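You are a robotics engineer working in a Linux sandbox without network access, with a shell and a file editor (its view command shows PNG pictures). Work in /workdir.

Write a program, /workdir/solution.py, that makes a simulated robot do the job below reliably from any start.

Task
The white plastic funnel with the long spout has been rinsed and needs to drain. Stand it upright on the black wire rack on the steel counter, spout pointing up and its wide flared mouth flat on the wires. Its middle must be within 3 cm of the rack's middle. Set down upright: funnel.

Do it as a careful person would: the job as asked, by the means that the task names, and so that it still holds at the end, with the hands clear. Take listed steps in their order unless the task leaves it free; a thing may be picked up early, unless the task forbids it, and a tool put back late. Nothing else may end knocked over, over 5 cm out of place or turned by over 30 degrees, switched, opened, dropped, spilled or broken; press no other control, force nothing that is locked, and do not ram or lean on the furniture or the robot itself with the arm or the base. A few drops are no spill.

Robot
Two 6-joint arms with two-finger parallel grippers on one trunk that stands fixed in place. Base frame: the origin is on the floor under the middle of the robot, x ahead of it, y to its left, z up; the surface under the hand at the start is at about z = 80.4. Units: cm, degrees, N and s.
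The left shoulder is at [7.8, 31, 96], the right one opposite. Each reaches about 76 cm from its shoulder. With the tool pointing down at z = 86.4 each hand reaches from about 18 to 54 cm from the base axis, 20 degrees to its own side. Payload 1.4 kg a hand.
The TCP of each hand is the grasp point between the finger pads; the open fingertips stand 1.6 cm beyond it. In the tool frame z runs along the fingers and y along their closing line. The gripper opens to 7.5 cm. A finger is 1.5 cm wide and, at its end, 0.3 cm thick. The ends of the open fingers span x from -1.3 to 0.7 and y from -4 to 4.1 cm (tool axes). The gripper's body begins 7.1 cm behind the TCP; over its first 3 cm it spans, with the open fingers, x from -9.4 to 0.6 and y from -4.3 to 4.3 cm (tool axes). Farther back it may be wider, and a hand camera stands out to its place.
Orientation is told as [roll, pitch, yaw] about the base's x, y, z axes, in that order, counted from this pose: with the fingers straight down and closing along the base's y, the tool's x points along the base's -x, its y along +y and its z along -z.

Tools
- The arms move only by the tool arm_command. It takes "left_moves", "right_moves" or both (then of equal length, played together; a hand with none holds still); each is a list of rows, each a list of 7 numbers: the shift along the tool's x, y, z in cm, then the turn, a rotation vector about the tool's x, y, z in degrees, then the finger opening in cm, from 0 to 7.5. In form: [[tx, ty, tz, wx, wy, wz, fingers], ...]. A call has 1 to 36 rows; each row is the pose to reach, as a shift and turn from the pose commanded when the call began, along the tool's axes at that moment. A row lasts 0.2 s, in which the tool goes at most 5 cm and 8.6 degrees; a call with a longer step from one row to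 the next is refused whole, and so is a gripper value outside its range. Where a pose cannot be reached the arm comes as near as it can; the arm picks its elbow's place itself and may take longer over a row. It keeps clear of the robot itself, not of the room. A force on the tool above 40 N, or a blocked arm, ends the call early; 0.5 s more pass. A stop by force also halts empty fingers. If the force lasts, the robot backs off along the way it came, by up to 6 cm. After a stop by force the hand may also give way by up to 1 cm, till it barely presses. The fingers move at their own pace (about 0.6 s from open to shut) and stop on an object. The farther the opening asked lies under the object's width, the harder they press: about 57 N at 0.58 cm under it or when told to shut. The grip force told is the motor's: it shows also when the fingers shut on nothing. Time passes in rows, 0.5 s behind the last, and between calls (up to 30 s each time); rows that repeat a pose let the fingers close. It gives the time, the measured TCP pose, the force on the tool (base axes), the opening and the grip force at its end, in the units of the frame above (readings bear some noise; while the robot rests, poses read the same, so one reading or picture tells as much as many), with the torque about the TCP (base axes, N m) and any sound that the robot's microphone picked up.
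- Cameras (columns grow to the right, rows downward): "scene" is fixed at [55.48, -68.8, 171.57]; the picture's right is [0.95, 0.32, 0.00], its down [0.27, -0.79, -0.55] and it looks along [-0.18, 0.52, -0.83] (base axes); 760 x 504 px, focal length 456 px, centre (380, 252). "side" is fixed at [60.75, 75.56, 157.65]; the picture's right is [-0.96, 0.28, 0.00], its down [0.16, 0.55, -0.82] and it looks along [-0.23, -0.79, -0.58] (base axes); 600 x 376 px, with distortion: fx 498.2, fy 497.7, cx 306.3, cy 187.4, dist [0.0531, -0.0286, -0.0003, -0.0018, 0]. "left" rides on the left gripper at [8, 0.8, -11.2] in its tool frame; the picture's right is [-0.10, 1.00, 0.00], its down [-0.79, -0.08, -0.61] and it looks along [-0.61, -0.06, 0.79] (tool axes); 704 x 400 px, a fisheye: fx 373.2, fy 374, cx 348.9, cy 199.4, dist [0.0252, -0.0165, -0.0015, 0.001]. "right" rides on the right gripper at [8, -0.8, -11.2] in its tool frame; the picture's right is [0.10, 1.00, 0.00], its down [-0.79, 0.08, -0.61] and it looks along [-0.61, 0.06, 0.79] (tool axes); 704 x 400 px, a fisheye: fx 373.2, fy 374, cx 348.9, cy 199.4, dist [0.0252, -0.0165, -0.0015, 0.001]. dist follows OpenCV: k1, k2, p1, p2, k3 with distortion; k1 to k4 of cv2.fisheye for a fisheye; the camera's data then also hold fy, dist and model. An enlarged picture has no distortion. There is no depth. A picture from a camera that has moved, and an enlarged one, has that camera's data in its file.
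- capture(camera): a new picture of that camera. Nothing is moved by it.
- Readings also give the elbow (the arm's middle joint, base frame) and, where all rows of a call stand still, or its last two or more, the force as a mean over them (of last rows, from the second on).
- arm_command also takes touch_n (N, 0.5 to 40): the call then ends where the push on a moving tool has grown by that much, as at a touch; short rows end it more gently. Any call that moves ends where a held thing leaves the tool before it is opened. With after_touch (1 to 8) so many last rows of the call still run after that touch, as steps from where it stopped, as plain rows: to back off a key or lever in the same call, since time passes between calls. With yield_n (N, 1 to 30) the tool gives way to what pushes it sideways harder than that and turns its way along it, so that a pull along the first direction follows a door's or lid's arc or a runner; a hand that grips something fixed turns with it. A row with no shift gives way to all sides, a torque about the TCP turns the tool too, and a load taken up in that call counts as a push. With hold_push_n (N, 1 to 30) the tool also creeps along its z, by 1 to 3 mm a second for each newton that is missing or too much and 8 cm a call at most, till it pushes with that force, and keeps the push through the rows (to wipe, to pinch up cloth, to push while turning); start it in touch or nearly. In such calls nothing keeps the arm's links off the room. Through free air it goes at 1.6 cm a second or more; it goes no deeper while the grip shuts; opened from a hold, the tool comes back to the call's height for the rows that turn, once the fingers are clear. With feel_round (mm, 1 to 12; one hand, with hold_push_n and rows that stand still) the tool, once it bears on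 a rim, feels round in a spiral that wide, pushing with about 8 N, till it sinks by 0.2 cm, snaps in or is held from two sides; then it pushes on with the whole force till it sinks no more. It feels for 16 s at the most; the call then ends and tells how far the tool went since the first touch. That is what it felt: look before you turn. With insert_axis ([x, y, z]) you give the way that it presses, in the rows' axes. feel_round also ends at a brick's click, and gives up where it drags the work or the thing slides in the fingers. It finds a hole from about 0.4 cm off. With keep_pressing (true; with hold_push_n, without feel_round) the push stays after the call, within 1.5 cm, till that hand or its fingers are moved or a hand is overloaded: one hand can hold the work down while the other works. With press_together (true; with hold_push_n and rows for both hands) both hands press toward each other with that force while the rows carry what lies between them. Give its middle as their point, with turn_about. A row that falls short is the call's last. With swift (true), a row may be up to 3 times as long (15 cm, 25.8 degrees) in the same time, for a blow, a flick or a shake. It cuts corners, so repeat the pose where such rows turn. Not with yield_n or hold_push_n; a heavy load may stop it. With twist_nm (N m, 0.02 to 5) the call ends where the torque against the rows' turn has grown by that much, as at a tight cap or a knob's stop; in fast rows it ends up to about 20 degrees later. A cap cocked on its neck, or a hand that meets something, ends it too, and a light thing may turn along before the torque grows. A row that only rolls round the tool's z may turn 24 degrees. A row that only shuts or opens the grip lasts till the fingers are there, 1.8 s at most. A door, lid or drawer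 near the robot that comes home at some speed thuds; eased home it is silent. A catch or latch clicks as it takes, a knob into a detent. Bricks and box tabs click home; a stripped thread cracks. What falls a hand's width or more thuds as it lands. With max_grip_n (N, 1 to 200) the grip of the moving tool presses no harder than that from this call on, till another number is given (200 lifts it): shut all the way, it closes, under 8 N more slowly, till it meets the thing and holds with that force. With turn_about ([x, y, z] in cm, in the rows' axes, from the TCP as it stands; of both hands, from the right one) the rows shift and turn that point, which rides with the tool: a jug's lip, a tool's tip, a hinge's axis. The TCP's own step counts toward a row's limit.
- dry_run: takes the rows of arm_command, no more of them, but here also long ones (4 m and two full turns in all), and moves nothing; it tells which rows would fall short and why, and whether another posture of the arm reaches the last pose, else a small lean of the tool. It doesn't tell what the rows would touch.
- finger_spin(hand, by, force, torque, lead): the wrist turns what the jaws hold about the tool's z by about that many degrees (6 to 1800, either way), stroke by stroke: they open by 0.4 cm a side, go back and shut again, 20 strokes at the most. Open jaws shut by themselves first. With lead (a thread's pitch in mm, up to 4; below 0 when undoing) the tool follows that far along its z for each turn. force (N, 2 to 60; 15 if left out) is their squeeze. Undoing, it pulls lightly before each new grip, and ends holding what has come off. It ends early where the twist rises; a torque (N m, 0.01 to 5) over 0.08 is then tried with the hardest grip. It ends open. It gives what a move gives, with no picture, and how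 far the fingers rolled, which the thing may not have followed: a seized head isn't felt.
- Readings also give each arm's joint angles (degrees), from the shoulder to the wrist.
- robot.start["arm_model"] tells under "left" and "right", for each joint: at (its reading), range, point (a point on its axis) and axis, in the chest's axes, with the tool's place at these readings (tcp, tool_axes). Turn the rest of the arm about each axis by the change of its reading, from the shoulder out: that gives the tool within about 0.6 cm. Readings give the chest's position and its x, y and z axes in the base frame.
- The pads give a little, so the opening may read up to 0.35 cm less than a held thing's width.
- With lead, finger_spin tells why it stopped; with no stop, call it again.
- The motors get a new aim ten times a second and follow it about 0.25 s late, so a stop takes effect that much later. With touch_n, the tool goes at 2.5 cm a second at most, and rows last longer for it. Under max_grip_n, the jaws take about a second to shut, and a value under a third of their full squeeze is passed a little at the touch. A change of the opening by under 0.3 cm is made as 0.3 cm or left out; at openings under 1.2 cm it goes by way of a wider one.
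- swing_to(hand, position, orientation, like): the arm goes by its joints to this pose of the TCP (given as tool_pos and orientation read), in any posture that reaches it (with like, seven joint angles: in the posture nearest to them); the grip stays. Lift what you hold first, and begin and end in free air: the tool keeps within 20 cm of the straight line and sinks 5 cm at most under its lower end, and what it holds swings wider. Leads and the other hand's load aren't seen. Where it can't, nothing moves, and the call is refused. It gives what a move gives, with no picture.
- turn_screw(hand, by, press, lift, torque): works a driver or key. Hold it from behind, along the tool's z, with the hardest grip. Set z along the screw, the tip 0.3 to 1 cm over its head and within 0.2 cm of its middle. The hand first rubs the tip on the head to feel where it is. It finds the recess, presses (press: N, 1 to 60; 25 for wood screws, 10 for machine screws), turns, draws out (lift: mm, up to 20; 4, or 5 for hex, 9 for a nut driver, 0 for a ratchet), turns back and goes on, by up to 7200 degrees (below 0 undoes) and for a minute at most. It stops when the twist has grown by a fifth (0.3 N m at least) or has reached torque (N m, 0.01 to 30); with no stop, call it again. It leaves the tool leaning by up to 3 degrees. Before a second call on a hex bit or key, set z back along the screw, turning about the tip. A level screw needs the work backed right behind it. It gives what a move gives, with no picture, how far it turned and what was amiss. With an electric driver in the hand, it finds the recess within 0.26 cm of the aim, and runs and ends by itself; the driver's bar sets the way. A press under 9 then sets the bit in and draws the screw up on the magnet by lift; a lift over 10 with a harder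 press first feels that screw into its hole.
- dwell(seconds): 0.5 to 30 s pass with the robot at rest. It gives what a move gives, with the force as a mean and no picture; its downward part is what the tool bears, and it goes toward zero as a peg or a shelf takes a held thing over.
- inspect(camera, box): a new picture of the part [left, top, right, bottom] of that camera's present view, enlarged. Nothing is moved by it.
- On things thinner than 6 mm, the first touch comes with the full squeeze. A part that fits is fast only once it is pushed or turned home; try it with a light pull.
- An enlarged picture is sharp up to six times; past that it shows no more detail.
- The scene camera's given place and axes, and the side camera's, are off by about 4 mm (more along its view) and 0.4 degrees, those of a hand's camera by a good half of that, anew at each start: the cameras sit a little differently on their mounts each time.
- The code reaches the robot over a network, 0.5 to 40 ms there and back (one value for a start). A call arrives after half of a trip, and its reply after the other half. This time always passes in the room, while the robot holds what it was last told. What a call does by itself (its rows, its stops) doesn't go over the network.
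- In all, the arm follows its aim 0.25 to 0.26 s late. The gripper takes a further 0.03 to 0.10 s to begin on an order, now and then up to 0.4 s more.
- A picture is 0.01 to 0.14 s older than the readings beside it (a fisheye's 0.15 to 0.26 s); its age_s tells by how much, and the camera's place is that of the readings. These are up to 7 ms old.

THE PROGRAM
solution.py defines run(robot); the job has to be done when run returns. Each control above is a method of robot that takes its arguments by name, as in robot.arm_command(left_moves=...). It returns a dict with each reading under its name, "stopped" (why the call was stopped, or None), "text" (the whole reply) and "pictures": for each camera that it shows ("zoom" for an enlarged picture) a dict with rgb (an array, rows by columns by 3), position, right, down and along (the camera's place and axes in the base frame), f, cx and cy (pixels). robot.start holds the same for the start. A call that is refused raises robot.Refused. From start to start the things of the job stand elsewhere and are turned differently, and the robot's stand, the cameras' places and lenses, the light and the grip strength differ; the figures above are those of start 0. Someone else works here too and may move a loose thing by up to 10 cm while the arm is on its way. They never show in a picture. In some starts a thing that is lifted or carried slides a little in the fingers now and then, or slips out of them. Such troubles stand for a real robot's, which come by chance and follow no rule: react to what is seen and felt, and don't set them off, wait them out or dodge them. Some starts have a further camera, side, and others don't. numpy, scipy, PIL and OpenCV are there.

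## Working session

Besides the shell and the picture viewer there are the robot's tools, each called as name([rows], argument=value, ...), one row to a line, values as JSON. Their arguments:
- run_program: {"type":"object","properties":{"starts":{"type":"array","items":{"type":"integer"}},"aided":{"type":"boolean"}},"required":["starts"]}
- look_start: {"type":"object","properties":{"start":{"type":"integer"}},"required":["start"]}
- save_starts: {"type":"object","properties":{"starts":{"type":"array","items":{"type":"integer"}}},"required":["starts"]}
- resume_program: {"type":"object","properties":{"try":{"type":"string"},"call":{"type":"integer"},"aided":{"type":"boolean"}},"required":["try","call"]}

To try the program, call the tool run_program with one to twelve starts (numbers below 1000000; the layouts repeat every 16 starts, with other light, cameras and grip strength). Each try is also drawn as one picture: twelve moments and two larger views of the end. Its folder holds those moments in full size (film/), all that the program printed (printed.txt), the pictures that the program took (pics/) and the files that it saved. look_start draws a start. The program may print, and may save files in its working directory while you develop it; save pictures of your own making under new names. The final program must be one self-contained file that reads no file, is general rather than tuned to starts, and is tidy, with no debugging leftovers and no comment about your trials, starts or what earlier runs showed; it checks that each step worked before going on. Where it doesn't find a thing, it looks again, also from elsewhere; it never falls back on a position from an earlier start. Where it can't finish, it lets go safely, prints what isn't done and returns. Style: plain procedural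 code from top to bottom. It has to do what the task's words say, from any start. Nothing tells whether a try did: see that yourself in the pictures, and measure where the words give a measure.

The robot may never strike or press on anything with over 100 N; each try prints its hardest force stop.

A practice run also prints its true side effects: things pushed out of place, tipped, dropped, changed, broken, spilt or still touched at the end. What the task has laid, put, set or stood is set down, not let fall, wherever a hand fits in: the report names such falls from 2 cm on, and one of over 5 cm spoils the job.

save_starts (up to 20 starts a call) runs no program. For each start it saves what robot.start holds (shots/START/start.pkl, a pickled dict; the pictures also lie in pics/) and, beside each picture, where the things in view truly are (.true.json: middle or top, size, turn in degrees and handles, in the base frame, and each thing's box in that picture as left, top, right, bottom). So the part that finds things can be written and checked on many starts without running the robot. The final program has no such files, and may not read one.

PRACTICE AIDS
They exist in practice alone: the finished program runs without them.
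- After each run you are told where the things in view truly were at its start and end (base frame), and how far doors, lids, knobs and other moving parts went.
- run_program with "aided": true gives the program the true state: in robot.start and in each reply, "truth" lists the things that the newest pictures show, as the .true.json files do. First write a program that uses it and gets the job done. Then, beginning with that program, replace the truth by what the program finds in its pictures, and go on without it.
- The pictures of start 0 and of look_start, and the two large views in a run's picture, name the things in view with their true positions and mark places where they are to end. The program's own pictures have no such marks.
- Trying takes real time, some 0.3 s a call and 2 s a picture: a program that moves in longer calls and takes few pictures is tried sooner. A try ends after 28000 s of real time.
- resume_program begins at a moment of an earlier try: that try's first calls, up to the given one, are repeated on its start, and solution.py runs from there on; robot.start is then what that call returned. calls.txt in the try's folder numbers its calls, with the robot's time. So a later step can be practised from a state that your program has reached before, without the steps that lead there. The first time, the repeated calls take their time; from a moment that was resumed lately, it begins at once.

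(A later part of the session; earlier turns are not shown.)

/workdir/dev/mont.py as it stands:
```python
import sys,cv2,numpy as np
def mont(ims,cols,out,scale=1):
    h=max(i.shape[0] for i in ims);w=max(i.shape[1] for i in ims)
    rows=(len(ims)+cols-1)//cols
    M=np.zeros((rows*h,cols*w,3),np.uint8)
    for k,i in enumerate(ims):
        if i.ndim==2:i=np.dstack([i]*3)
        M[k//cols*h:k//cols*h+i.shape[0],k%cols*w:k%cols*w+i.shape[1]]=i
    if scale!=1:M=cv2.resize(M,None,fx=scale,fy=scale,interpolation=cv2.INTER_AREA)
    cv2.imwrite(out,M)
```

```bash
cd /workdir; cat dev/p2.py; cat dev/mk.sh; cat dev/wrap.py
```

```text
# The arms. A tool pose is (place, axes as columns). The same pose in the arm's own terms is a wrist row:
# the wrist's bearing, radius and height from the arm's foot, then the tool's dip, swing and roll.

def wrist_of(hand, pose):
    pos, axes = pose
    offset = pos + axes @ WRIST_IN_TOOL - ARM_FOOT[hand]
    outward = unit(offset * [1, 1, 0])
    local = np.stack([outward, np.cross(UP, outward), np.broadcast_to(UP, outward.shape)], -2) @ axes @ TOOL_LEVEL.T
    bearing, dip, swing, roll = np.degrees([
        np.arctan2(outward[..., 1], outward[..., 0]), np.arctan2(-local[..., 2, 0], local[..., 0, 0]),
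        np.arcsin(np.clip(local[..., 1, 0], -1, 1)), np.arctan2(-local[..., 1, 2], local[..., 1, 1])])
    return np.stack([bearing, np.sum(offset * outward, -1), offset[..., 2], dip, swing, roll], -1)


def pose_of(hand, wrists):
    bearings = turn(wrists[..., :1] * UP)
    axes = bearings @ Rotation.from_euler("YZX", wrists[..., 3:], degrees=True).as_matrix() @ TOOL_LEVEL
    return ARM_FOOT[hand] + bearings[..., 0] * wrists[..., 1:2] + UP * wrists[..., 2:3] - axes @ WRIST_IN_TOOL, axes


def forearm_end(wrists):
    """How far out from the shoulder and how far above it the forearm ends."""
    dip = np.radians(wrists[..., 3])
    return wrists[..., 1] - SHOULDER_OUT - WRIST_LINK * np.cos(dip), wrists[..., 2] + WRIST_LINK * np.sin(dip)


def strain(wrists):
    """A cost that grows toward the arm's limits and is infinite beyond them."""
    out, up = forearm_end(wrists)
    span = np.hypot(out, up)
    slope = np.degrees(np.arctan2(up, out) - np.arccos(np.clip((FOREARM ** 2 + span ** 2 - UPPER_ARM ** 2) / (2 * FOREARM * span), -1, 1)))
    loads = ((span, 43.0, STRETCH - 0.8), (span, 16.0, 10.0), (out, 12.0, 4.0), (np.abs(wrists[..., 3] + slope - ELBOW_KINK), 65.0, 85.0),
             (np.abs(wrists[..., 4]), 0.0, 75.0), (np.abs(wrists[..., 5]), 0.0, 112.0))
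    shares = np.maximum([(value - easy) / (limit - easy) for value, easy, limit in loads], 0)
    return np.where(shares.max(0) > 1, np.inf, 3 * np.sum(shares ** 2, axis=0))


def backed_off(pose, distance):
    return pose[0] - distance * pose[1][..., 2], pose[1]


def ball_centres(pose, balls):
    return pose[0][..., None, :] + balls[:, :3] @ np.swapaxes(pose[1], -1, -2)


def tucked(bearing):
    """The wrist row of a hand that is drawn in and held high."""
    return np.array([bearing, 23.0, 29.0, 70.0, 0.0, 0.0])


def route(hand, start, end, balls, columns):
    """Wrist rows from over start to end, raised so that the balls clear the rack and the columns (x, y, top, radius)."""
    first, last = wrist_of(hand, start), wrist_of(hand, end)
    path = np.linspace(first, last, 2 + int(np.linalg.norm((last - first) * [1, 1, 1, 0.4, 0.4, 0.4])))
    centres = ball_centres(pose_of(hand, path), balls)
    near = level_distance(centres[:, :, None], columns) < balls[:, 3:] + columns[:, 3] + 2.5
    floor = np.where(near, columns[:, 2] + 4.0, RACK_Z + HOVER).max(-1)
    rise = np.maximum(floor + balls[:, 3] - centres[..., 2], 0).max(1)
    path[:, 2] += uniform_filter1d(maximum_filter1d(rise, 7), 7)
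    return np.vstack([path, last])


def lag(arms, hand):
    """From where the soft arm has got to, to where it is aimed."""
    return arms["aim"][hand][0] - measured(arms, hand)[0]


def grip_width(arms, hand):
    return arms["reading"][hand + "_grip_width"]


def follow(robot, arms, hand, path, pace):
    """Move through these wrist rows at up to pace (cm a row), gently at both ends; False if the move was stopped."""
    path = np.vstack([wrist_of(hand, arms["aim"][hand]), path])
    path = np.linspace(path[:-1], path[1:], 8, axis=1).reshape(-1, 6)
    out, up = forearm_end(path)
    path[:, 1] -= np.maximum(out - np.sqrt(np.maximum(STRETCH ** 2 - up ** 2, 0)), 0)
    steps = np.linalg.norm(np.diff(pose_of(hand, path)[0], axis=0), axis=1)
    turns = np.abs(np.diff(path[:, [0, 3, 4, 5]], axis=0)).sum(1)
    effort = np.append(0, np.cumsum(np.maximum(steps, turns / 2))) / pace
    s = np.append(np.linspace(0, 1, int(1.5 * effort[-1]) + 2)[1:], 1.0)
    wrists = np.column_stack([np.interp(s * s * (3 - 2 * s) * effort[-1], effort, column) for column in path.T])
    for part in np.array_split(wrists, np.ceil(len(wrists) / 36)):
        (pos, axes), (aim_pos, aim_axes) = pose_of(hand, part), arms["aim"][hand]
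        rows = np.column_stack([(pos - aim_pos) @ aim_axes, Rotation.from_matrix(aim_axes.T @ axes).as_rotvec(degrees=True),
                                np.full(len(part), arms["opening"][hand])])
        arms["reading"] = robot.arm_command(**{hand + "_moves": rows.tolist()})
        if arms["reading"]["stopped"]:
            arms["aim"][hand] = measured(arms, hand)
            return False
        arms["aim"][hand] = pos[-1], axes[-1]
    return True


def move_to(robot, arms, hand, pose, pace=1.2):
    return follow(robot, arms, hand, wrist_of(hand, pose), pace)


def raise_by(robot, arms, hand, height):
    pos, axes = arms["aim"][hand]
    return move_to(robot, arms, hand, (pos + height * UP, axes))


def set_fingers(robot, arms, hand, opening):
    arms["opening"][hand] = opening
    arms["reading"] = robot.arm_command(**{hand + "_moves": [[0, 0, 0, 0, 0, 0, opening]] * 2})


def swing(robot, arms, hand, bearing):
    """Turn a hand that is drawn in to another bearing."""
    pos, axes = pose_of(hand, tucked(bearing))
    angles = Rotation.from_matrix(axes @ TOOL_DOWN).as_euler("xyz", degrees=True)
    arms["reading"] = robot.swing_to(hand=hand, position=pos.tolist(), orientation=angles.tolist(),
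                                     like=list(arms["reading"][hand + "_joint angles"]))
    arms["aim"][hand] = measured(arms, hand) if arms["reading"]["stopped"] else (pos, axes)


def park(robot, arms, hand):
    """Raise the hand above all that stands on the counter, draw it in and turn it aside, out of the cameras' way."""
    start = arms["aim"][hand]
    end = pose_of(hand, tucked(wrist_of(hand, start)[0]))
    everything = np.array([[0.0, 0.0, RACK_Z + LENGTH - 1.0, np.inf]])
    follow(robot, arms, hand, route(hand, start, end, HAND_BALLS, everything), 3.5)
    swing(robot, arms, hand, ASIDE[hand])


# Planning. world holds the funnel, the rack and the bowl as last seen.

def clearance(world, pose):
    """The hand's least distance from the counter, the rack and the bowl's wall."""
    centres, radii = ball_centres(pose, HAND_BALLS), HAND_BALLS[:, 3]
    ground = np.where(outside_rack(world["rack"], centres) < radii + 1.0, RACK_Z, COUNTER_Z)
    wall = np.hypot(level_distance(centres, world["bowl"]) - BOWL_RADIUS, np.maximum(centres[..., 2] - BOWL_Z, 0))
    return np.min(np.minimum(centres[..., 2] - ground, wall - 0.7) - radii, axis=-1)


def best_grasps(world, hand, funnel):
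    """For each of GRIPS, the cost and the tool pose of taking the funnel from the side that suits this hand best."""
    foot, axis = funnel
    across = unit(np.cross(axis, (foot - ARM_FOOT[hand]) * [1, 1, 0]) + 1e-6)
    sides = ring(1.0, 0.0, 36)[0] @ np.array([np.cross(across, axis), across, axis])
    height, angle = GRIPS[:, 0, None, None], np.radians(GRIPS[:, 1, None, None])
    x, z = -np.sin(angle) * sides - np.cos(angle) * axis, np.cos(angle) * sides - np.sin(angle) * axis
    pose = foot + height * axis + GRIP_DEPTH * z, np.stack([x, np.cross(z, x), z], -1)
    gaps = np.array([clearance(world, backed_off(pose, part * STANDOFF)) for part in (0.0, 0.5, 1.0)])
    cost = strain(wrist_of(hand, pose)) + 0.3 * strain(wrist_of(hand, backed_off(pose, STANDOFF)))
    cost += np.where((gaps.min(0) < -0.2) | (gaps[-1] < DROOP), np.inf, 0.5 * np.maximum(2.5 - gaps.min(0), 0) ** 2)
    best = np.arange(len(GRIPS)), cost.argmin(1)
    return cost[best], pose[0][best], pose[1][best]


def resting_places(world):
    """Where the funnel can stand, and a cost for each place: on the rack, in the bowl or on the counter between."""
    rack, bowl = world["rack"], world["bowl"]
    on_rack = rack[:3] + np.vstack([np.zeros(3)] + [ring(radius, 0.0, 12)[0] for radius in (1.5, 4.0, 6.5, 10.0, 13.0)])
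    on_rack = on_rack[outside_rack(rack, on_rack) < -6.2]
    corners = np.array([rack[:3], bowl, world["funnel"][0] + 6 * world["funnel"][1]])
    mix = grid(np.arange(9), np.arange(7)) / 8
    mix = mix[mix.sum(1) <= 1]
    between = corners[0] + mix @ (corners[1:] - corners[0])
    between = between[(outside_rack(rack, between) > 6.0) & (level_distance(between, bowl) > BOWL_RADIUS + 7.5)]
    places = np.vstack([on_rack, between * [1, 1, 0] + COUNTER_Z * UP, np.append(bowl[:2], BOWL_FLOOR)])
    distance = level_distance(places, rack)
    return places, np.where(distance < MIDDLE_TOLERANCE, 1.5 * distance, 2.0 + 0.1 * distance + 3.0 * (places[:, 2] < RACK_Z - 0.1))


def rate_places(world):
    """The resting places, and by hand, place and grip the tool's axes and the cost of finishing the job from there."""
    places, fees = resting_places(world)
    grasps = [[best_grasps(world, hand, (place, UP)) for place in places] for hand in HANDS]
    costs, axes = (np.array([[grasp[k] for grasp in row] for row in grasps]) for k in (0, 2))
    costs += GRIP_COST + fees[:, None]
    final = level_distance(places, world["rack"]) < MIDDLE_TOLERANCE
    onward = np.min(costs + costs[:, final].min(1, keepdims=True), axis=(0, 2))
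    return places, axes, costs + np.where(final, 0.0, onward)[:, None]


def plan_grasp(world):
    """The hand, the grip and the tool pose with which to take the funnel, or None where no grasp leads on."""
    grasps = [best_grasps(world, hand, world["funnel"]) for hand in HANDS]
    costs = rate_places(world)[2].min(1) + [grasp[0] for grasp in grasps]
    side, grip = np.unravel_index(costs.argmin(), costs.shape)
    return (HANDS[side], grip, (grasps[side][1][grip], grasps[side][2][grip])) if np.isfinite(costs.min()) else None


def plan_place(world, hand, grip):
    """The best place for the funnel in this hand and grip, with the tool's axes there, or None."""
    places, axes, costs = rate_places(world)
    side = HANDS.index(hand)
    best = costs[side, :, grip].argmin()
    return (places[best], axes[side, best, grip]) if np.isfinite(costs[side, best, grip]) else None


# The steps of the job

def fixed_cameras(robot):
    return [camera for camera in ("scene", "side") if camera in robot.start["pictures"]]


def levelled(rack, funnel):
    """Both as seen by one camera, less that camera's error in height."""
    error = (rack[2] - RACK_Z) * UP
    return rack - np.append(error, 0.0), funnel and (funnel[0] - error, funnel[1])


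def grounded(funnel, rack, eye):
    """A standing funnel slid along the line of sight to the height of the rack or the bowl's floor; any other as it is."""
    foot, axis = funnel
    rise = (RACK_Z if outside_rack(rack, foot) < 0 else BOWL_FLOOR) - foot[2]
    sight = foot + MID_SPOUT * axis - eye
    return (foot + sight * rise / sight[2], axis) if angle_between(axis, UP) < 6.0 and abs(rise) < 2.5 else funnel


def survey(robot, arms, last):
    """Find the things with the fixed cameras, else with the hands' cameras from several places; None if that fails."""
    world = {}
    for camera, bearing in [(camera, None) for camera in fixed_cameras(robot)] + LOOKOUTS:
        if camera in HANDS:
            swing(robot, arms, camera, bearing)
        view = take_view(robot, arms, camera)
        if camera in HANDS:
            swing(robot, arms, camera, ASIDE[camera])
        rack, funnel = find_rack(robot, view), find_funnel(robot, view)
        if rack is not None:
            rack, funnel = levelled(rack, funnel)
            funnel = funnel and grounded(funnel, rack, view["eye"])
        seen = {} if rack is None else {"rack": rack}
        if funnel:
            seen.update(funnel=funnel, bowl=find_bowl(view, last["bowl"] if last else funnel[0]))
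        if len(seen) == 3:
            return seen
        world = {**seen, **world}
    return world if len(world) == 3 else None


def stands_on_rack(world):
    foot, axis = world["funnel"]
    return angle_between(axis, UP) < 6.0 and abs(foot[2] - RACK_Z) < 2.0 and outside_rack(world["rack"], foot) < -4.0


def pick_up(robot, arms, world, hand, grip, pose, insist):
    """Bring the fingers round the spout, steered by the hand's camera, and shut them; True if they hold it.

    Where that camera doesn't find the spout the hand stops short, unless insist is set.
    """
    funnel = foot, axis = world["funnel"]
    heights = np.array([1.0, 5.0, 9.0, 13.0, 16.0])
    radii = np.interp(heights, FUNNEL_H, FUNNEL_R)
    columns = np.column_stack([foot + heights[:, None] * axis + radii[:, None] * UP, radii])
    columns = np.vstack([columns, np.append(world["bowl"], BOWL_RADIUS)])
    standoff = backed_off(pose, STANDOFF)
    swing(robot, arms, hand, wrist_of(hand, standoff)[0])
    if not follow(robot, arms, hand, route(hand, arms["aim"][hand], standoff, HAND_BALLS, columns), 3.0):
        return False
    reach, shares = 4.0, np.array([0.1, 0.2, 0.2, 0.3, 0.2])
    for back in (4.0, 0.0):
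        seen, support = fit_funnel(take_view(robot, arms, hand), funnel, reach, 9.0, shares, tint=0.55)
        spot = seen[0] + GRIPS[grip, 0] * (seen[1] - axis)
        sure = support[4] > 0.4 and support @ shares > 0.52 and level_distance(spot, foot) < 3.2
        if sure or (insist and support[4] > 0.3):
            funnel, reach = (spot, axis), 2.0
        elif not insist:
            print("The spout isn't seen where it was; looking again.")
            return False
        if not move_to(robot, arms, hand, backed_off((pose[0] + funnel[0] - foot + lag(arms, hand), pose[1]), back)):
            return False
    set_fingers(robot, arms, hand, 0.0)
    return 2.6 < grip_width(arms, hand) < 4.3


def holds(arms, hand):
    return grip_width(arms, hand) > 2.0


def as_held(arms, hand, funnel):
    """The funnel's foot and axis in the axes of the tool as it is aimed, with the grip's width and the arm's sag just then."""
    pos, axes = arms["aim"][hand]
    return {"foot": (funnel[0] - pos) @ axes, "axis": funnel[1] @ axes, "width": grip_width(arms, hand), "sag": lag(arms, hand)[2]}


def sunk(arms, hand, held):
    """How much lower the funnel hangs by now: the arm sags, and a narrower grip tells how far the tapered spout has slid."""
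    return lag(arms, hand)[2] - held["sag"] + max(held["width"] - grip_width(arms, hand), 0.0) / SPOUT_TAPER


def pose_over(held, place, axes, height):
    """The tool pose near these axes that holds the funnel upright at this height over place."""
    axes = Rotation.align_vectors([UP], [axes @ held["axis"]])[0].as_matrix() @ axes
    return place + height * UP - axes @ held["foot"], axes


def carry(robot, arms, world, hand, held, target):
    """Lift the funnel clear and bring it over the target, in short stretches and higher by as much as it has sunk."""
    flange = held["foot"] + ring(FUNNEL_R[0], 0.0, 12)[0] @ np.roll(frame_along(held["axis"]), -1, axis=0)
    balls = np.vstack([HAND_BALLS, np.column_stack([flange, np.zeros(12)]), np.append(held["foot"] + LENGTH * held["axis"], FUNNEL_R[-1])])
    path = route(hand, arms["aim"][hand], pose_over(held, *target, HOVER), balls, np.append(world["bowl"], BOWL_RADIUS)[None])
    for stretch in [path[:1]] * 2 + np.array_split(path[1:], np.ceil(len(path) / 15)):
        higher = max(sunk(arms, hand, held), 0.0)
        if not (follow(robot, arms, hand, stretch + [0, 0, higher, 0, 0, 0], 2.2) and holds(arms, hand)):
            return False
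    return True


def look_at_held(robot, arms, world, hand, held):
    """Bring the rack's place in world up to date and return the held funnel as the same camera sees it, or None."""
    pos, axes = arms["aim"][hand]
    guess = pos + axes @ held["foot"] - sunk(arms, hand, held) * UP, axes @ held["axis"]
    for camera in fixed_cameras(robot):
        view = take_view(robot, arms, camera)
        rack = find_rack(robot, view)
        if rack is not None:
            near = close_up(robot, view, guess[0] + 6 * guess[1], 13.0)
            funnel, support = fit_funnel(near, guess, 4.0, 14.0, np.array([0.8, 0.05, 0.05, 0.1, 0.0]))
            world["rack"], funnel = levelled(rack, funnel)
            if support[0] > 0.65:
                return funnel
    return None


def bring_over_place(robot, arms, world, hand, grip):
    """Carry the funnel to just over its place, corrected by the pictures; False if it has left the fingers."""
    held, target = as_held(arms, hand, world["funnel"]), plan_place(world, hand, grip)
    for _ in range(4):
        arrived = carry(robot, arms, world, hand, held, target)
        if not holds(arms, hand):
            return False
        funnel = look_at_held(robot, arms, world, hand, held)
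        foot = funnel[0] if funnel else target[0]
        held = as_held(arms, hand, funnel) if funnel else held
        target = plan_place(world, hand, grip) or target
        if arrived and level_distance(foot, target[0]) < 2.0:
            move_to(robot, arms, hand, pose_over(held, *target, 1.5 + max(sunk(arms, hand, held), 0.0)))
            break
    return holds(arms, hand)


def set_down(robot, arms, hand):
    """Lower the funnel in small steps until the hand sinks no more, then take the pressure off."""
    heights = [measured(arms, hand)[0][2]]
    while len(heights) < 24 and raise_by(robot, arms, hand, -0.7):
        heights.append(measured(arms, hand)[0][2])
        under_way = heights[0] - heights[-1] > 0.4 or lag(arms, hand)[2] < -1.3
        if under_way and heights[-2] - heights[-1] < 0.1:
            raise_by(robot, arms, hand, 0.7)
            return


def let_go(robot, arms, hand):
    set_fingers(robot, arms, hand, OPEN)
    move_to(robot, arms, hand, backed_off(arms["aim"][hand], STANDOFF), 1.5)
    park(robot, arms, hand)


def stand_funnel_on_rack(robot, arms):
    """Do the job; returns None when it is seen to be done, else what stood in the way."""
    for hand in HANDS:
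        park(robot, arms, hand)
    world, missed = survey(robot, arms, None), None
    for _ in range(ATTEMPTS):
        if world is None:
            return "the funnel or the rack can't be found"
        if stands_on_rack(world) and level_distance(world["funnel"][0], world["rack"]) < MIDDLE_TOLERANCE:
            return None
        grasp = plan_grasp(world)
        if grasp is None:
            return "neither hand can take the funnel to the rack's middle"
        hand, grip, pose = grasp
        unmoved = missed is not None and np.linalg.norm(missed - world["funnel"][0]) < 1.5
        missed = None
        if not pick_up(robot, arms, world, hand, grip, pose, insist=unmoved):
            missed = world["funnel"][0]
        elif bring_over_place(robot, arms, world, hand, grip):
            set_down(robot, arms, hand)
        else:
            print("The funnel has slipped out of the fingers; looking for it.")
        let_go(robot, arms, hand)
        world = survey(robot, arms, world)
    done = world and stands_on_rack(world) and level_distance(world["funnel"][0], world["rack"]) < 2.8
    return None if done else f"{ATTEMPTS} attempts didn't bring it there"


def run(robot):
    arms = {"reading": robot.start, "opening": dict.fromkeys(HANDS, OPEN)}
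    arms["aim"] = {hand: measured(arms, hand) for hand in HANDS}
    try:
        trouble = stand_funnel_on_rack(robot, arms)
    except robot.Refused as refusal:
        trouble = f"the robot refused a call ({refusal})"
        for hand in HANDS:
            if arms["opening"][hand] < OPEN:
                set_down(robot, arms, hand)
                let_go(robot, arms, hand)
    if trouble:
        print(f"Not done: the funnel isn't seen standing in the middle of the rack, as {trouble}.")
    else:
        print("Done: the funnel stands on its mouth in the middle of the rack.")
cd /workdir; cat dev/p1.py dev/p2.py > dev/clean.py; cat dev/clean.py "$@" > solution.py; python -m py_compile solution.py


# ---- development wrapper ----
import pickle, time
np.set_printoptions(precision=2, suppress=True, linewidth=220)
LOG = open('log.txt', 'w'); TRUTH = {}; FITS = []; CLOCK = [0]
def log(*a):
    print(f'{CLOCK[0]:6.1f}', *a, file=LOG, flush=True)
def true_funnel():
    t = TRUTH.get('stuffing funnel')
    return (np.array(t['centre']), t['tilt']) if t else (np.zeros(3), -1)
class Proxy:
    def __init__(self, robot, hide=()):
        self.robot, self.Refused, self.n = robot, robot.Refused, 0
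        self.start = dict(robot.start); self.start['pictures'] = {k: v for k, v in robot.start['pictures'].items() if k not in hide}
        for t in robot.start.get('truth', []): TRUTH[t['name']] = t
    def __getattr__(self, name):
        def call(**k):
            self.n += 1
            r = getattr(self.robot, name)(**k)
            for t in r.get('truth') or []: TRUTH[t['name']] = t
            CLOCK[0] = r.get('clock', CLOCK[0])
            for p in r.get('pictures', {}).values(): p['n'] = self.n
            if r.get('stopped'): log('   STOP', self.n, name, r['stopped'][:150])
            if name == 'arm_command' and ('short' in r['text'] or 'reach' in r['text']): log('   TEXT', self.n, r['text'][-250:].replace('\n', ' '))
            return r
        return call
def hook(name, after):
    inner = globals()[name]
    def outer(*a, **k):
        r = inner(*a, **k); after(r, *a, **k); return r
    globals()[name] = outer
hook('make_view', lambda r, p: r.update(pic=p))
def _fit(r, view, guess, shift, lean, shares, tint=0.0):
    (foot, axis), q = r; c, tilt = true_funnel()
    log('   fit', view['pic'].get('n'), view.get('camera', 'zoom'), 'moved', foot + 12 * axis - guess[0] - 12 * guess[1], f'lean {angle_between(axis, guess[1]):.0f}', 'err', foot + 8.5 * axis - c, f'tilt {angle_between(axis, UP):.0f}/{tilt}', q, f'{q @ shares:.2f}')
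    FITS.append(dict(pic=view['pic'], camera=view.get('camera', 'zoom'), guess=guess, args=(shift, lean, shares, tint), result=r, truth=(c, tilt)))
hook('fit_funnel', _fit)
def _rack(r, view, rough):
    t = TRUTH.get('cooling rack')
    log('   rack', view['pic'].get('n'), 'err', r[0][:3] - ([*t['centre'][:2], 82.2] if t else 0), r[1])
hook('fit_rack', _rack)
def _survey(w, robot, arms, last):
    if w is None: return log('SURVEY none')
    t = TRUTH.get('cooling rack'); c, tilt = true_funnel()
    log('SURVEY foot', w['funnel'][0], 'axis', w['funnel'][1], 'rack', w['rack'], 'bowl', w['bowl'][:2], f"off {level_distance(w['funnel'][0], w['rack']):.2f}", f"true {level_distance(c, np.array(t['centre'])):.2f}" if t else '')
hook('survey', _survey)
hook('plan_grasp', lambda g, w: log('PLAN', g and (g[0], GRIPS[g[1]], wrist_of(g[0], g[2]).round(0))))
hook('plan_place', lambda g, w, hand, grip: log('   place', g and (g[0], f"off {level_distance(g[0], w['rack']):.1f}")))
def _state(tag):
    def after(r, robot, arms, *a, **k):
        hand = [h for h in a if isinstance(h, str)][0]
        p, R = measured(arms, hand); c, tilt = true_funnel()
        log(tag, r, 'at', p, 'lag', p - arms['aim'][hand][0], 'w', grip_width(arms, hand), 'true', c, tilt)
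    return after
for name in ('pick_up', 'carry', 'set_down', 'let_go'): hook(name, _state(name.upper()))
def _raise(r, robot, arms, hand, h):
    c, tilt = true_funnel(); z = measured(arms, hand)[0][2]
    log(f"      step {h:.1f} z {z:.2f} lag {z - arms['aim'][hand][0][2]:.2f} foot {c[2] - 8.5:.1f} tilt {tilt}")
hook('raise_by', _raise)
hook('follow', lambda r, robot, arms, hand, path, pace: arms['opening'][hand] < 1 and pace > 2 and log('      carry', r, measured(arms, hand)[0], 'w', grip_width(arms, hand), *true_funnel()))
real_run = run
def prelude(robot):
    return Proxy(robot)
def run(robot):
    try:
        real_run(prelude(robot))
    finally:
        pickle.dump(FITS, open('fits.pkl', 'wb'))
```

```bash
cd /workdir; ls runs | tail -40; ls runs/015_start54 runs/015_start54/pics; cat runs/015_start54/log.txt; cat dev/exp5.py; cat dev/t7.py; cat dev/show.py
```

```text
010_start34
010_start35
010_start36
010_start37
010_start38
010_start39
010_start40
010_start41
010_start42
010_start43
011_start39
012_start32
012_start33
012_start34
012_start35
012_start36
012_start37
012_start38
012_start40
012_start41
012_start42
012_start43
012_start44
013_start37
014_start37
014_start45
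014_start46
014_start47
014_start48
014_start49
014_start50
014_start51
014_start52
014_start53
014_start54
014_start55
015_start41
015_start47
015_start54
015_start6
runs/015_start54:
calls.txt
film
film.png
fits.pkl
log.txt
pics
printed.txt
solution.py

runs/015_start54/pics:
000_left.json
000_left.png
000_right.json
000_right.png
000_scene.json
000_scene.png
000_side.json
000_side.png
006_scene.json
006_scene.png
007_zoom.json
007_zoom.png
008_zoom.json
008_zoom.png
009_zoom.json
009_zoom.png
013_left.json
013_left.png
015_left.json
015_left.png
022_scene.json
022_scene.png
023_zoom.json
023_zoom.png
024_zoom.json
024_zoom.png
025_zoom.json
025_zoom.png
029_left.json
029_left.png
031_left.json
031_left.png
034_zoom.json
034_zoom.png
042_scene.json
042_scene.png
043_zoom.json
043_zoom.png
044_zoom.json
044_zoom.png
045_zoom.json
045_zoom.png
049_left.json
049_left.png
055_scene.json
055_scene.png
056_zoom.json
056_zoom.png
057_zoom.json
057_zoom.png
058_zoom.json
058_zoom.png
062_left.json
062_left.png
064_left.json
064_left.png
067_zoom.json
067_zoom.png
076_scene.json
076_scene.png
077_zoom.json
077_zoom.png
078_zoom.json
078_zoom.png
090_scene.json
090_scene.png
091_zoom.json
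091_zoom.png
092_zoom.json
092_zoom.png
093_zoom.json
093_zoom.png
097_right.json
097_right.png
099_right.json
099_right.png
101_zoom.json
101_zoom.png
107_scene.json
107_scene.png
108_zoom.json
108_zoom.png
109_zoom.json
109_zoom.png
121_scene.json
121_scene.png
122_zoom.json
122_zoom.png
123_zoom.json
123_zoom.png
124_zoom.json
124_zoom.png
   9.2    rack 6 err [-0.16 -0.02 -0.58] [0.71 0.86]
   9.2    fit 7 zoom moved [ 0.14  0.2  -0.27] lean 3 err [-0.43 -0.43 -0.26] tilt 3/0 [0.45 0.86 0.98 0.91 0.86] 0.77
   9.2    fit 8 zoom moved [-0.09 -0.86 -0.24] lean 3 err [-38.39  -0.44  -0.23] tilt 3/0 [0.18 0.29 0.97 0.13 0.13] 0.29
   9.2 SURVEY foot [66.71 12.63 81.5 ] axis [0.02 0.04 1.  ] rack [ 60.24 -30.82  82.2   85.66] bowl [66.71 12.63] off 43.93 true 44.29
   9.2 PLAN ('left', array([10.5, 16. ]), array([-15.,  49.,   5.,  17.,  -2.,  -2.]))
  17.5    fit 11 left moved [-2.19  2.33 -1.52] lean 9 err [-1.76  2.45 -1.5 ] tilt 8/0 [0.   0.93 0.96 0.44 0.44] 0.60
  20.2    fit 13 left moved [ 0.61  1.   -0.3 ] lean 5 err [-1.31  3.65 -1.82] tilt 3/0 [0.09 0.93 0.87 0.33 0.33] 0.54
  20.2 PICK_UP False at [61.66 16.24 91.44] lag [-0.35 -0.16 -0.04] w 7.49 true [67. 13. 90.] 0
  21.8 grip 0.1 7.49
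  31.1 LET_GO None at [ 10.2   54.07 107.71] lag [-0.06 -0.12 -0.14] w 7.49 true [67. 13. 90.] 0
  31.1    rack 19 err [-0.17 -0.02 -0.57] [0.7  0.86]
  31.1    fit 20 zoom moved [ 0.04  0.09 -0.18] lean 2 err [-0.53 -0.54 -0.17] tilt 2/0 [0.44 0.86 0.98 0.91 0.86] 0.77
  31.1    fit 21 zoom moved [ 0.18 -0.67 -0.76] lean 3 err [-38.16   0.21  -0.75] tilt 3/0 [0.14 0.32 0.96 0.06 0.06] 0.26
  31.1 SURVEY foot [66.7  12.64 81.5 ] axis [0.02 0.04 1.  ] rack [ 60.23 -30.82  82.2   85.66] bowl [66.71 12.63] off 43.95 true 44.29
  31.1 PLAN ('left', array([10.5, 16. ]), array([-15.,  49.,   5.,  17.,  -2.,  -2.]))
  39.0    fit 24 left moved [-1.2   2.34 -1.18] lean 9 err [-0.78  2.37 -1.16] tilt 8/0 [0.   0.93 0.92 0.41 0.41] 0.58
  42.2    fit 26 left moved [-0.49  1.25 -0.85] lean 5 err [-1.41  3.85 -2.02] tilt 3/0 [0.05 0.84 0.91 0.33 0.33] 0.52
  50.3 grip 40.7 0.0
  50.3 PICK_UP False at [66.11 16.48 90.39] lag [-0.14 -0.14  0.52] w 0.0 true [67.6 13.2 89.9] 9
  51.6 grip 0.1 7.49
  61.0 LET_GO None at [ 10.26  54.17 107.76] lag [-0.   -0.02 -0.09] w 7.49 true [67.9 12.3 89.9] 10
  61.0    rack 35 err [-0.17 -0.02 -0.57] [0.7  0.86]
  61.0    fit 36 zoom moved [-0.47 -1.16 -1.69] lean 11 err [ 1.02  1.29 -1.53] tilt 11/10 [0.44 0.83 0.85 0.9  0.83] 0.73
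  61.0    fit 37 zoom moved [-0.07 -1.4   0.01] lean 4 err [-39.25   0.29   0.12] tilt 4/10 [0.16 0.31 0.96 0.15 0.15] 0.30
  61.0 SURVEY foot [67.45 14.21 80.59] axis [ 0.17 -0.07  0.98] rack [ 60.23 -30.82  82.2   85.66] bowl [66.71 12.13] off 45.61 true 43.75
  61.0 PLAN ('left', array([10.5, 16. ]), array([-12.,  53.,   6.,  27., -11.,   5.]))
  69.9    fit 40 left moved [ 1.83 -2.63  1.28] lean 1 err [ 2.8  -1.38  0.33] tilt 11/10 [0.38 0.02 1.   0.66 0.02] 0.45
  69.9 PICK_UP False at [61.96 16.76 94.9 ] lag [-0.32  0.15  0.11] w 7.49 true [67.9 12.3 89.9] 10
  71.9 grip 0.0 7.49
  80.7 LET_GO None at [ 10.14  54.17 107.83] lag [-0.12 -0.02 -0.02] w 7.49 true [67.9 12.3 89.9] 10
  80.7    rack 46 err [-0.17 -0.02 -0.57] [0.71 0.86]
  80.7    fit 47 zoom moved [-0.35 -1.02 -1.81] lean 11 err [ 1.13  1.43 -1.65] tilt 11/10 [0.43 0.84 0.86 0.91 0.84] 0.73
  80.7    fit 48 zoom moved [-0.19 -1.13 -1.5 ] lean 12 err [-39.34  42.73  -1.33] tilt 12/10 [0.06 0.82 0.97 0.12 0.12] 0.34
  80.7 SURVEY foot [67.52 14.32 80.48] axis [ 0.18 -0.07  0.98] rack [ 60.23 -30.82  82.2   85.66] bowl [66.71 12.13] off 45.73 true 43.75
  80.7 PLAN ('left', array([12., 10.]), array([ -9.,  53.,   6.,  23., -24.,   7.]))
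  90.1    fit 51 left moved [ 1.46 -3.08  1.75] lean 9 err [ 2.17 -1.3   0.82] tilt 20/10 [0.22 0.36 0.95 0.89 0.36] 0.62
  94.2    fit 53 left moved [-1.73  0.97 -0.46] lean 2 err [ 0.89 -0.6   0.22] tilt 11/10 [0.   0.98 0.99 0.98 0.98] 0.88
 100.5 grip 13.9 3.42
 100.5 PICK_UP True at [69.69 10.99 93.53] lag [-0.01  0.19  0.71] w 3.42 true [67.8 12.2 89.9] 10
 100.5    place (array([ 55.23, -22.16,  82.2 ]), 'off 10.0')
 104.3       carry True [ 69.47  11.06 105.94] w 3.38 [ 67.5  12.3 102.3] 11
 105.4       carry True [ 68.67  11.21 106.32] w 3.38 [ 66.7  12.4 102.7] 13
 108.4       carry True [ 64.41  -1.01 110.01] w 3.38 [ 62.8   0.2 106.2] 9
 111.7       carry True [ 61.74 -14.22 100.76] w 3.38 [ 60.5 -13.   96.7] 6
 114.4       carry True [ 54.6  -24.4   99.95] w 3.38 [ 53.6 -23.4  95.7] 3
 114.4 CARRY True at [ 54.6  -24.4   99.95] lag [0.   0.32 0.6 ] w 3.38 true [ 53.6 -23.4  95.7] 3
 114.4    rack 63 err [-0.28 -0.06 -0.43] [0.65 0.75]
 114.4    fit 64 zoom moved [-1.58 -1.31  0.64] lean 2 err [ 0.13  0.05 -0.55] tilt 2/3 [ 0.85  0.51 -0.35  0.78 -0.35] 0.77
 114.4    place (array([ 55.12, -22.2 ,  82.2 ]), 'off 10.0')
 119.2       step -0.7 z 95.68 lag 0.39 foot 82.9 tilt 1
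 120.1       step -0.7 z 95.08 lag 0.49 foot 82.3 tilt 1
 121.0       step -0.7 z 95.10 lag 1.21 foot 82.3 tilt 1
 122.0       step 0.7 z 95.12 lag 0.53 foot 82.3 tilt 1
 122.0 SET_DOWN None at [ 56.03 -23.57  95.12] lag [-0.04 -0.14  0.53] w 3.38 true [ 54.7 -22.9  90.8] 1
 124.1 grip 0.0 7.49
 134.6 LET_GO None at [ 10.19  54.17 107.85] lag [-0.07 -0.02  0.  ] w 7.49 true [ 54.9 -22.9  90.7] 0
 134.6    rack 75 err [-0.23 -0.04 -0.51] [0.68 0.72]
 134.6    fit 76 zoom moved [0.04 0.23 0.1 ] lean 0 err [ 0.13  0.11 -0.6 ] tilt 0/0 [0.93 0.94 0.91 0.93 0.91] 0.93
 134.6    fit 77 zoom moved [1.12 0.74 1.15] lean 13 err [-1.68 -1.38  0.53] tilt 13/0 [0.77 0.95 0.95 0.25 0.25] 0.62
 134.6 SURVEY foot [ 54.93 -22.92  82.2 ] axis [0.   0.01 1.  ] rack [ 60.17 -30.84  82.2   85.7 ] bowl [66.71 12.13] off 9.50 true 9.63
 134.6 PLAN ('right', array([10.5, 22. ]), array([ 8., 36.,  7., 22., -0., -0.]))
 142.4    fit 80 right moved [-0.39 -0.14 -0.66] lean 2 err [-0.44 -0.11 -0.66] tilt 2/0 [0.   0.54 0.97 0.64 0.54] 0.60
 145.5    fit 82 right moved [0.81 0.04 0.25] lean 0 err [ 0.41 -0.04 -0.4 ] tilt 0/0 [0.37 0.84 0.99 0.91 0.84] 0.84
 152.0 grip 12.9 3.65
 152.0 PICK_UP True at [ 55.85 -22.89  92.39] lag [-0.12 -0.03  0.1 ] w 3.65 true [ 54.9 -22.9  90.7] 0
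 152.0    place (array([ 60.17, -30.84,  82.2 ]), 'off 0.0')
 154.3       carry True [ 55.62 -22.94  94.56] w 3.65 [ 54.6 -23.   92.9] 2
 155.2       carry True [ 55.67 -22.94  95.94] w 3.65 [ 54.6 -23.   94.2] 2
 157.6       carry True [ 60.94 -30.86  97.1 ] w 3.65 [ 59.9 -30.8  95.4] 1
 157.6 CARRY True at [ 60.94 -30.86  97.1 ] lag [-0.23  0.16 -0.05] w 3.65 true [ 59.9 -30.8  95.4] 1
 157.6    rack 90 err [-0.44 -0.12 -0.25] [0.58 0.61]
 157.6    fit 91 zoom moved [-0.23 -0.23 -0.38] lean 1 err [ 0.04 -0.19 -0.37] tilt 1/1 [0.81 0.37 0.03 0.18 0.03] 0.68
 157.6    place (array([ 59.96, -30.92,  82.2 ]), 'off 0.0')
 162.0       step -0.7 z 93.43 lag 0.05 foot 83.3 tilt 0
 162.9       step -0.7 z 92.75 lag 0.07 foot 82.6 tilt 0
 163.9       step -0.7 z 92.40 lag 0.42 foot 82.3 tilt 0
 164.8       step -0.7 z 92.39 lag 1.11 foot 82.3 tilt 0
 165.8       step 0.7 z 92.42 lag 0.44 foot 82.3 tilt 0
 165.8 SET_DOWN None at [ 61.43 -30.82  92.42] lag [0.24 0.08 0.44] w 3.65 true [ 60.4 -31.   90.8] 0
 166.9 grip 0.0 7.45
 175.4 LET_GO None at [ 10.19 -54.16 107.82] lag [-0.07  0.03 -0.03] w 7.45 true [ 60.4 -31.1  90.7] 0
 175.4    rack 103 err [-0.14 -0.02 -0.6 ] [0.68 0.72]
 175.4    fit 104 zoom moved [ 0.14 -0.03  0.18] lean 0 err [ 0.23  0.04 -0.52] tilt 0/0 [0.92 0.88 0.94 0.95 0.88] 0.92
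 175.4    fit 105 zoom moved [-0.18 -0.55 -1.48] lean 12 err [-31.83  86.21  -2.11] tilt 12/0 [0.06 0.82 0.97 0.1  0.1 ] 0.33
 175.4 SURVEY foot [ 60.66 -31.06  82.2 ] axis [0.   0.01 1.  ] rack [ 60.26 -30.82  82.2   85.66] bowl [66.71 12.13] off 0.47 true 0.30


GRIP_N = 15
_sf = set_fingers
def set_fingers(robot, arms, hand, opening):
    arms["opening"][hand] = opening
    if opening < 1:
        robot.inspect(camera=hand, box=[250, 0, 450, 250])
    arms["reading"] = robot.arm_command(**{hand + "_moves": [[0, 0, 0, 0, 0, 0, opening]] * 2}, max_grip_n=GRIP_N)
    log('grip', arms['reading'][hand + '_gripper_force'], grip_width(arms, hand))
import sys,pickle,glob,time
sys.path.insert(0,'dev')
from clean import *
from t4 import draw
from mont import mont
from multiprocessing import Pool
np.set_printoptions(precision=2,suppress=True,linewidth=200)
cv2.setNumThreads(1)
def hand_view(p,hand):
    v=make_view(p);sg=1 if hand=='left' else -1
    C=np.array([[-0.1*sg,1,0],[-0.79,-0.08*sg,-0.61],[-0.61,-0.06*sg,0.79]])
    axes=Rotation.align_vectors(np.array([p['right'],p['down'],p['along']]),C)[0].as_matrix()
    pos=v['eye']-axes@[7.94,0.78*sg,-11.22]
    g=np.vstack([FINGER_OUTLINE, FINGER_OUTLINE[::-1] * [1, -1, 1]])
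    cv2.fillPoly(v["clear"], [project(v, pos + g @ axes.T).astype(np.int32)], 0)
    v['camera']=hand
    return v
def work(case):
    name,p,g,reach,hand=case;tint=float(sys.argv[1]);sh=np.array([0.1,0.2,0.2,0.3,0.2])
    v=hand_view(p,hand);t=time.time()
    fun,q=fit_funnel(v,g,reach,9,sh,tint)
    s=f'{name} {fun[0]+11*fun[1]-g[0]-11*g[1]} {angle_between(fun[1],g[1]):.0f} {q[:4]} weakest {q[4]:.2f} {q@sh:.2f} {time.time()-t:.1f}s'
    for sg in(-1,1):
        _,q2=fit_funnel(v,(g[0]+sg*(reach+4.5)*np.array(p['right']),g[1]),reach,9,sh,tint); s+=f' | false {q2[4]:.2f} {q2@sh:.2f}'
    # spout painted out: as if moved away
    v['rgb']*=0.6+0.4*v['clear'][...,None]
    im=draw(v,fun)[:,190:520].copy();cv2.putText(im,name,(5,20),0,.6,(0,255,255),2)
    return s,im
if __name__=='__main__':
  cases=[]
  if 'old' in sys.argv:
    for run in sorted(glob.glob('runs/005*')):
      for tag,c,p,T,r in pickle.load(open(run+'/log.pkl','rb')):
        f=[t for t in T if 'funnel' in t['name']]
        if c in HANDS and tag=='pre' and f: cases.append((run[5:],p,(np.array(f[0]['centre'])-[0,0,8.5],UP),4,c))
  for pat in sys.argv[2:]:
    for run in sorted(glob.glob('runs/'+pat)):
      cases+=[(f"{run[5:]} {f['pic']['n']}",f['pic'],f['guess'],f['args'][0],f['camera']) for f in pickle.load(open(run+'/fits.pkl','rb')) if f['camera'] in HANDS]
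  out=Pool(2).map(work,cases)
  for s,_ in out: print(s)
  mont([im for _,im in out][:40],8,'dev/z.png',0.72)
import sys,pickle,glob
sys.path.insert(0,'dev')
from clean import *
from t4 import draw
from mont import mont
kind=sys.argv[1];ims=[]
for pat in sys.argv[2:]:
  for run in sorted(glob.glob('runs/'+pat)):
    for f in pickle.load(open(run+'/fits.pkl','rb')):
        hand=f['camera'] in HANDS
        if (kind=='hand')!=hand: continue
        v=make_view(f['pic']);im=draw(v,f['result'][0])
        if hand:
            e=edge_map(v,np.clip(0.07*pixels_per_cm(v,f['guess'][0]+12*f['guess'][1]),0.8,1.5),9);e=(np.hypot(e[...,0],e[...,1])*255).astype(np.uint8)
            im=np.hstack([im[:,190:520],np.dstack([e]*3)[:,190:520]])
        else: im=cv2.resize(im,(456,302))[:,70:380].copy()
        cv2.putText(im,f"{run[5:]} {f['pic'].get('n')} {f['result'][1].round(2)[:4]}",(5,20),0,.5,(0,255,255),1);ims.append(im)
mont(ims[:36],3 if kind=='hand' else 6,'dev/z.png',0.95)
```

```bash
cd /workdir; python - <<'E'
import cv2,numpy as np
a=[cv2.imread(f'runs/015_start54/pics/{n}.png') for n in ('013_left','015_left','034_zoom','067_zoom')]
for x in a: print(x.shape, x.mean())
a=[cv2.resize(x,(int(x.shape[1]*400/x.shape[0]),400)) for x in a]
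r1=np.hstack(a[:2]); r2=np.hstack(a[2:]); r2=np.pad(r2,((0,0),(0,r1.shape[1]-r2.shape[1]),(0,0)))
cv2.imwrite('dev/z.png',np.vstack([r1,r2]))
E
```

```text
(400, 704, 3) 179.05523200757577
(400, 704, 3) 167.37584635416667
(704, 704, 3) 108.0036231006801
(704, 704, 3) 150.76373038804235
```

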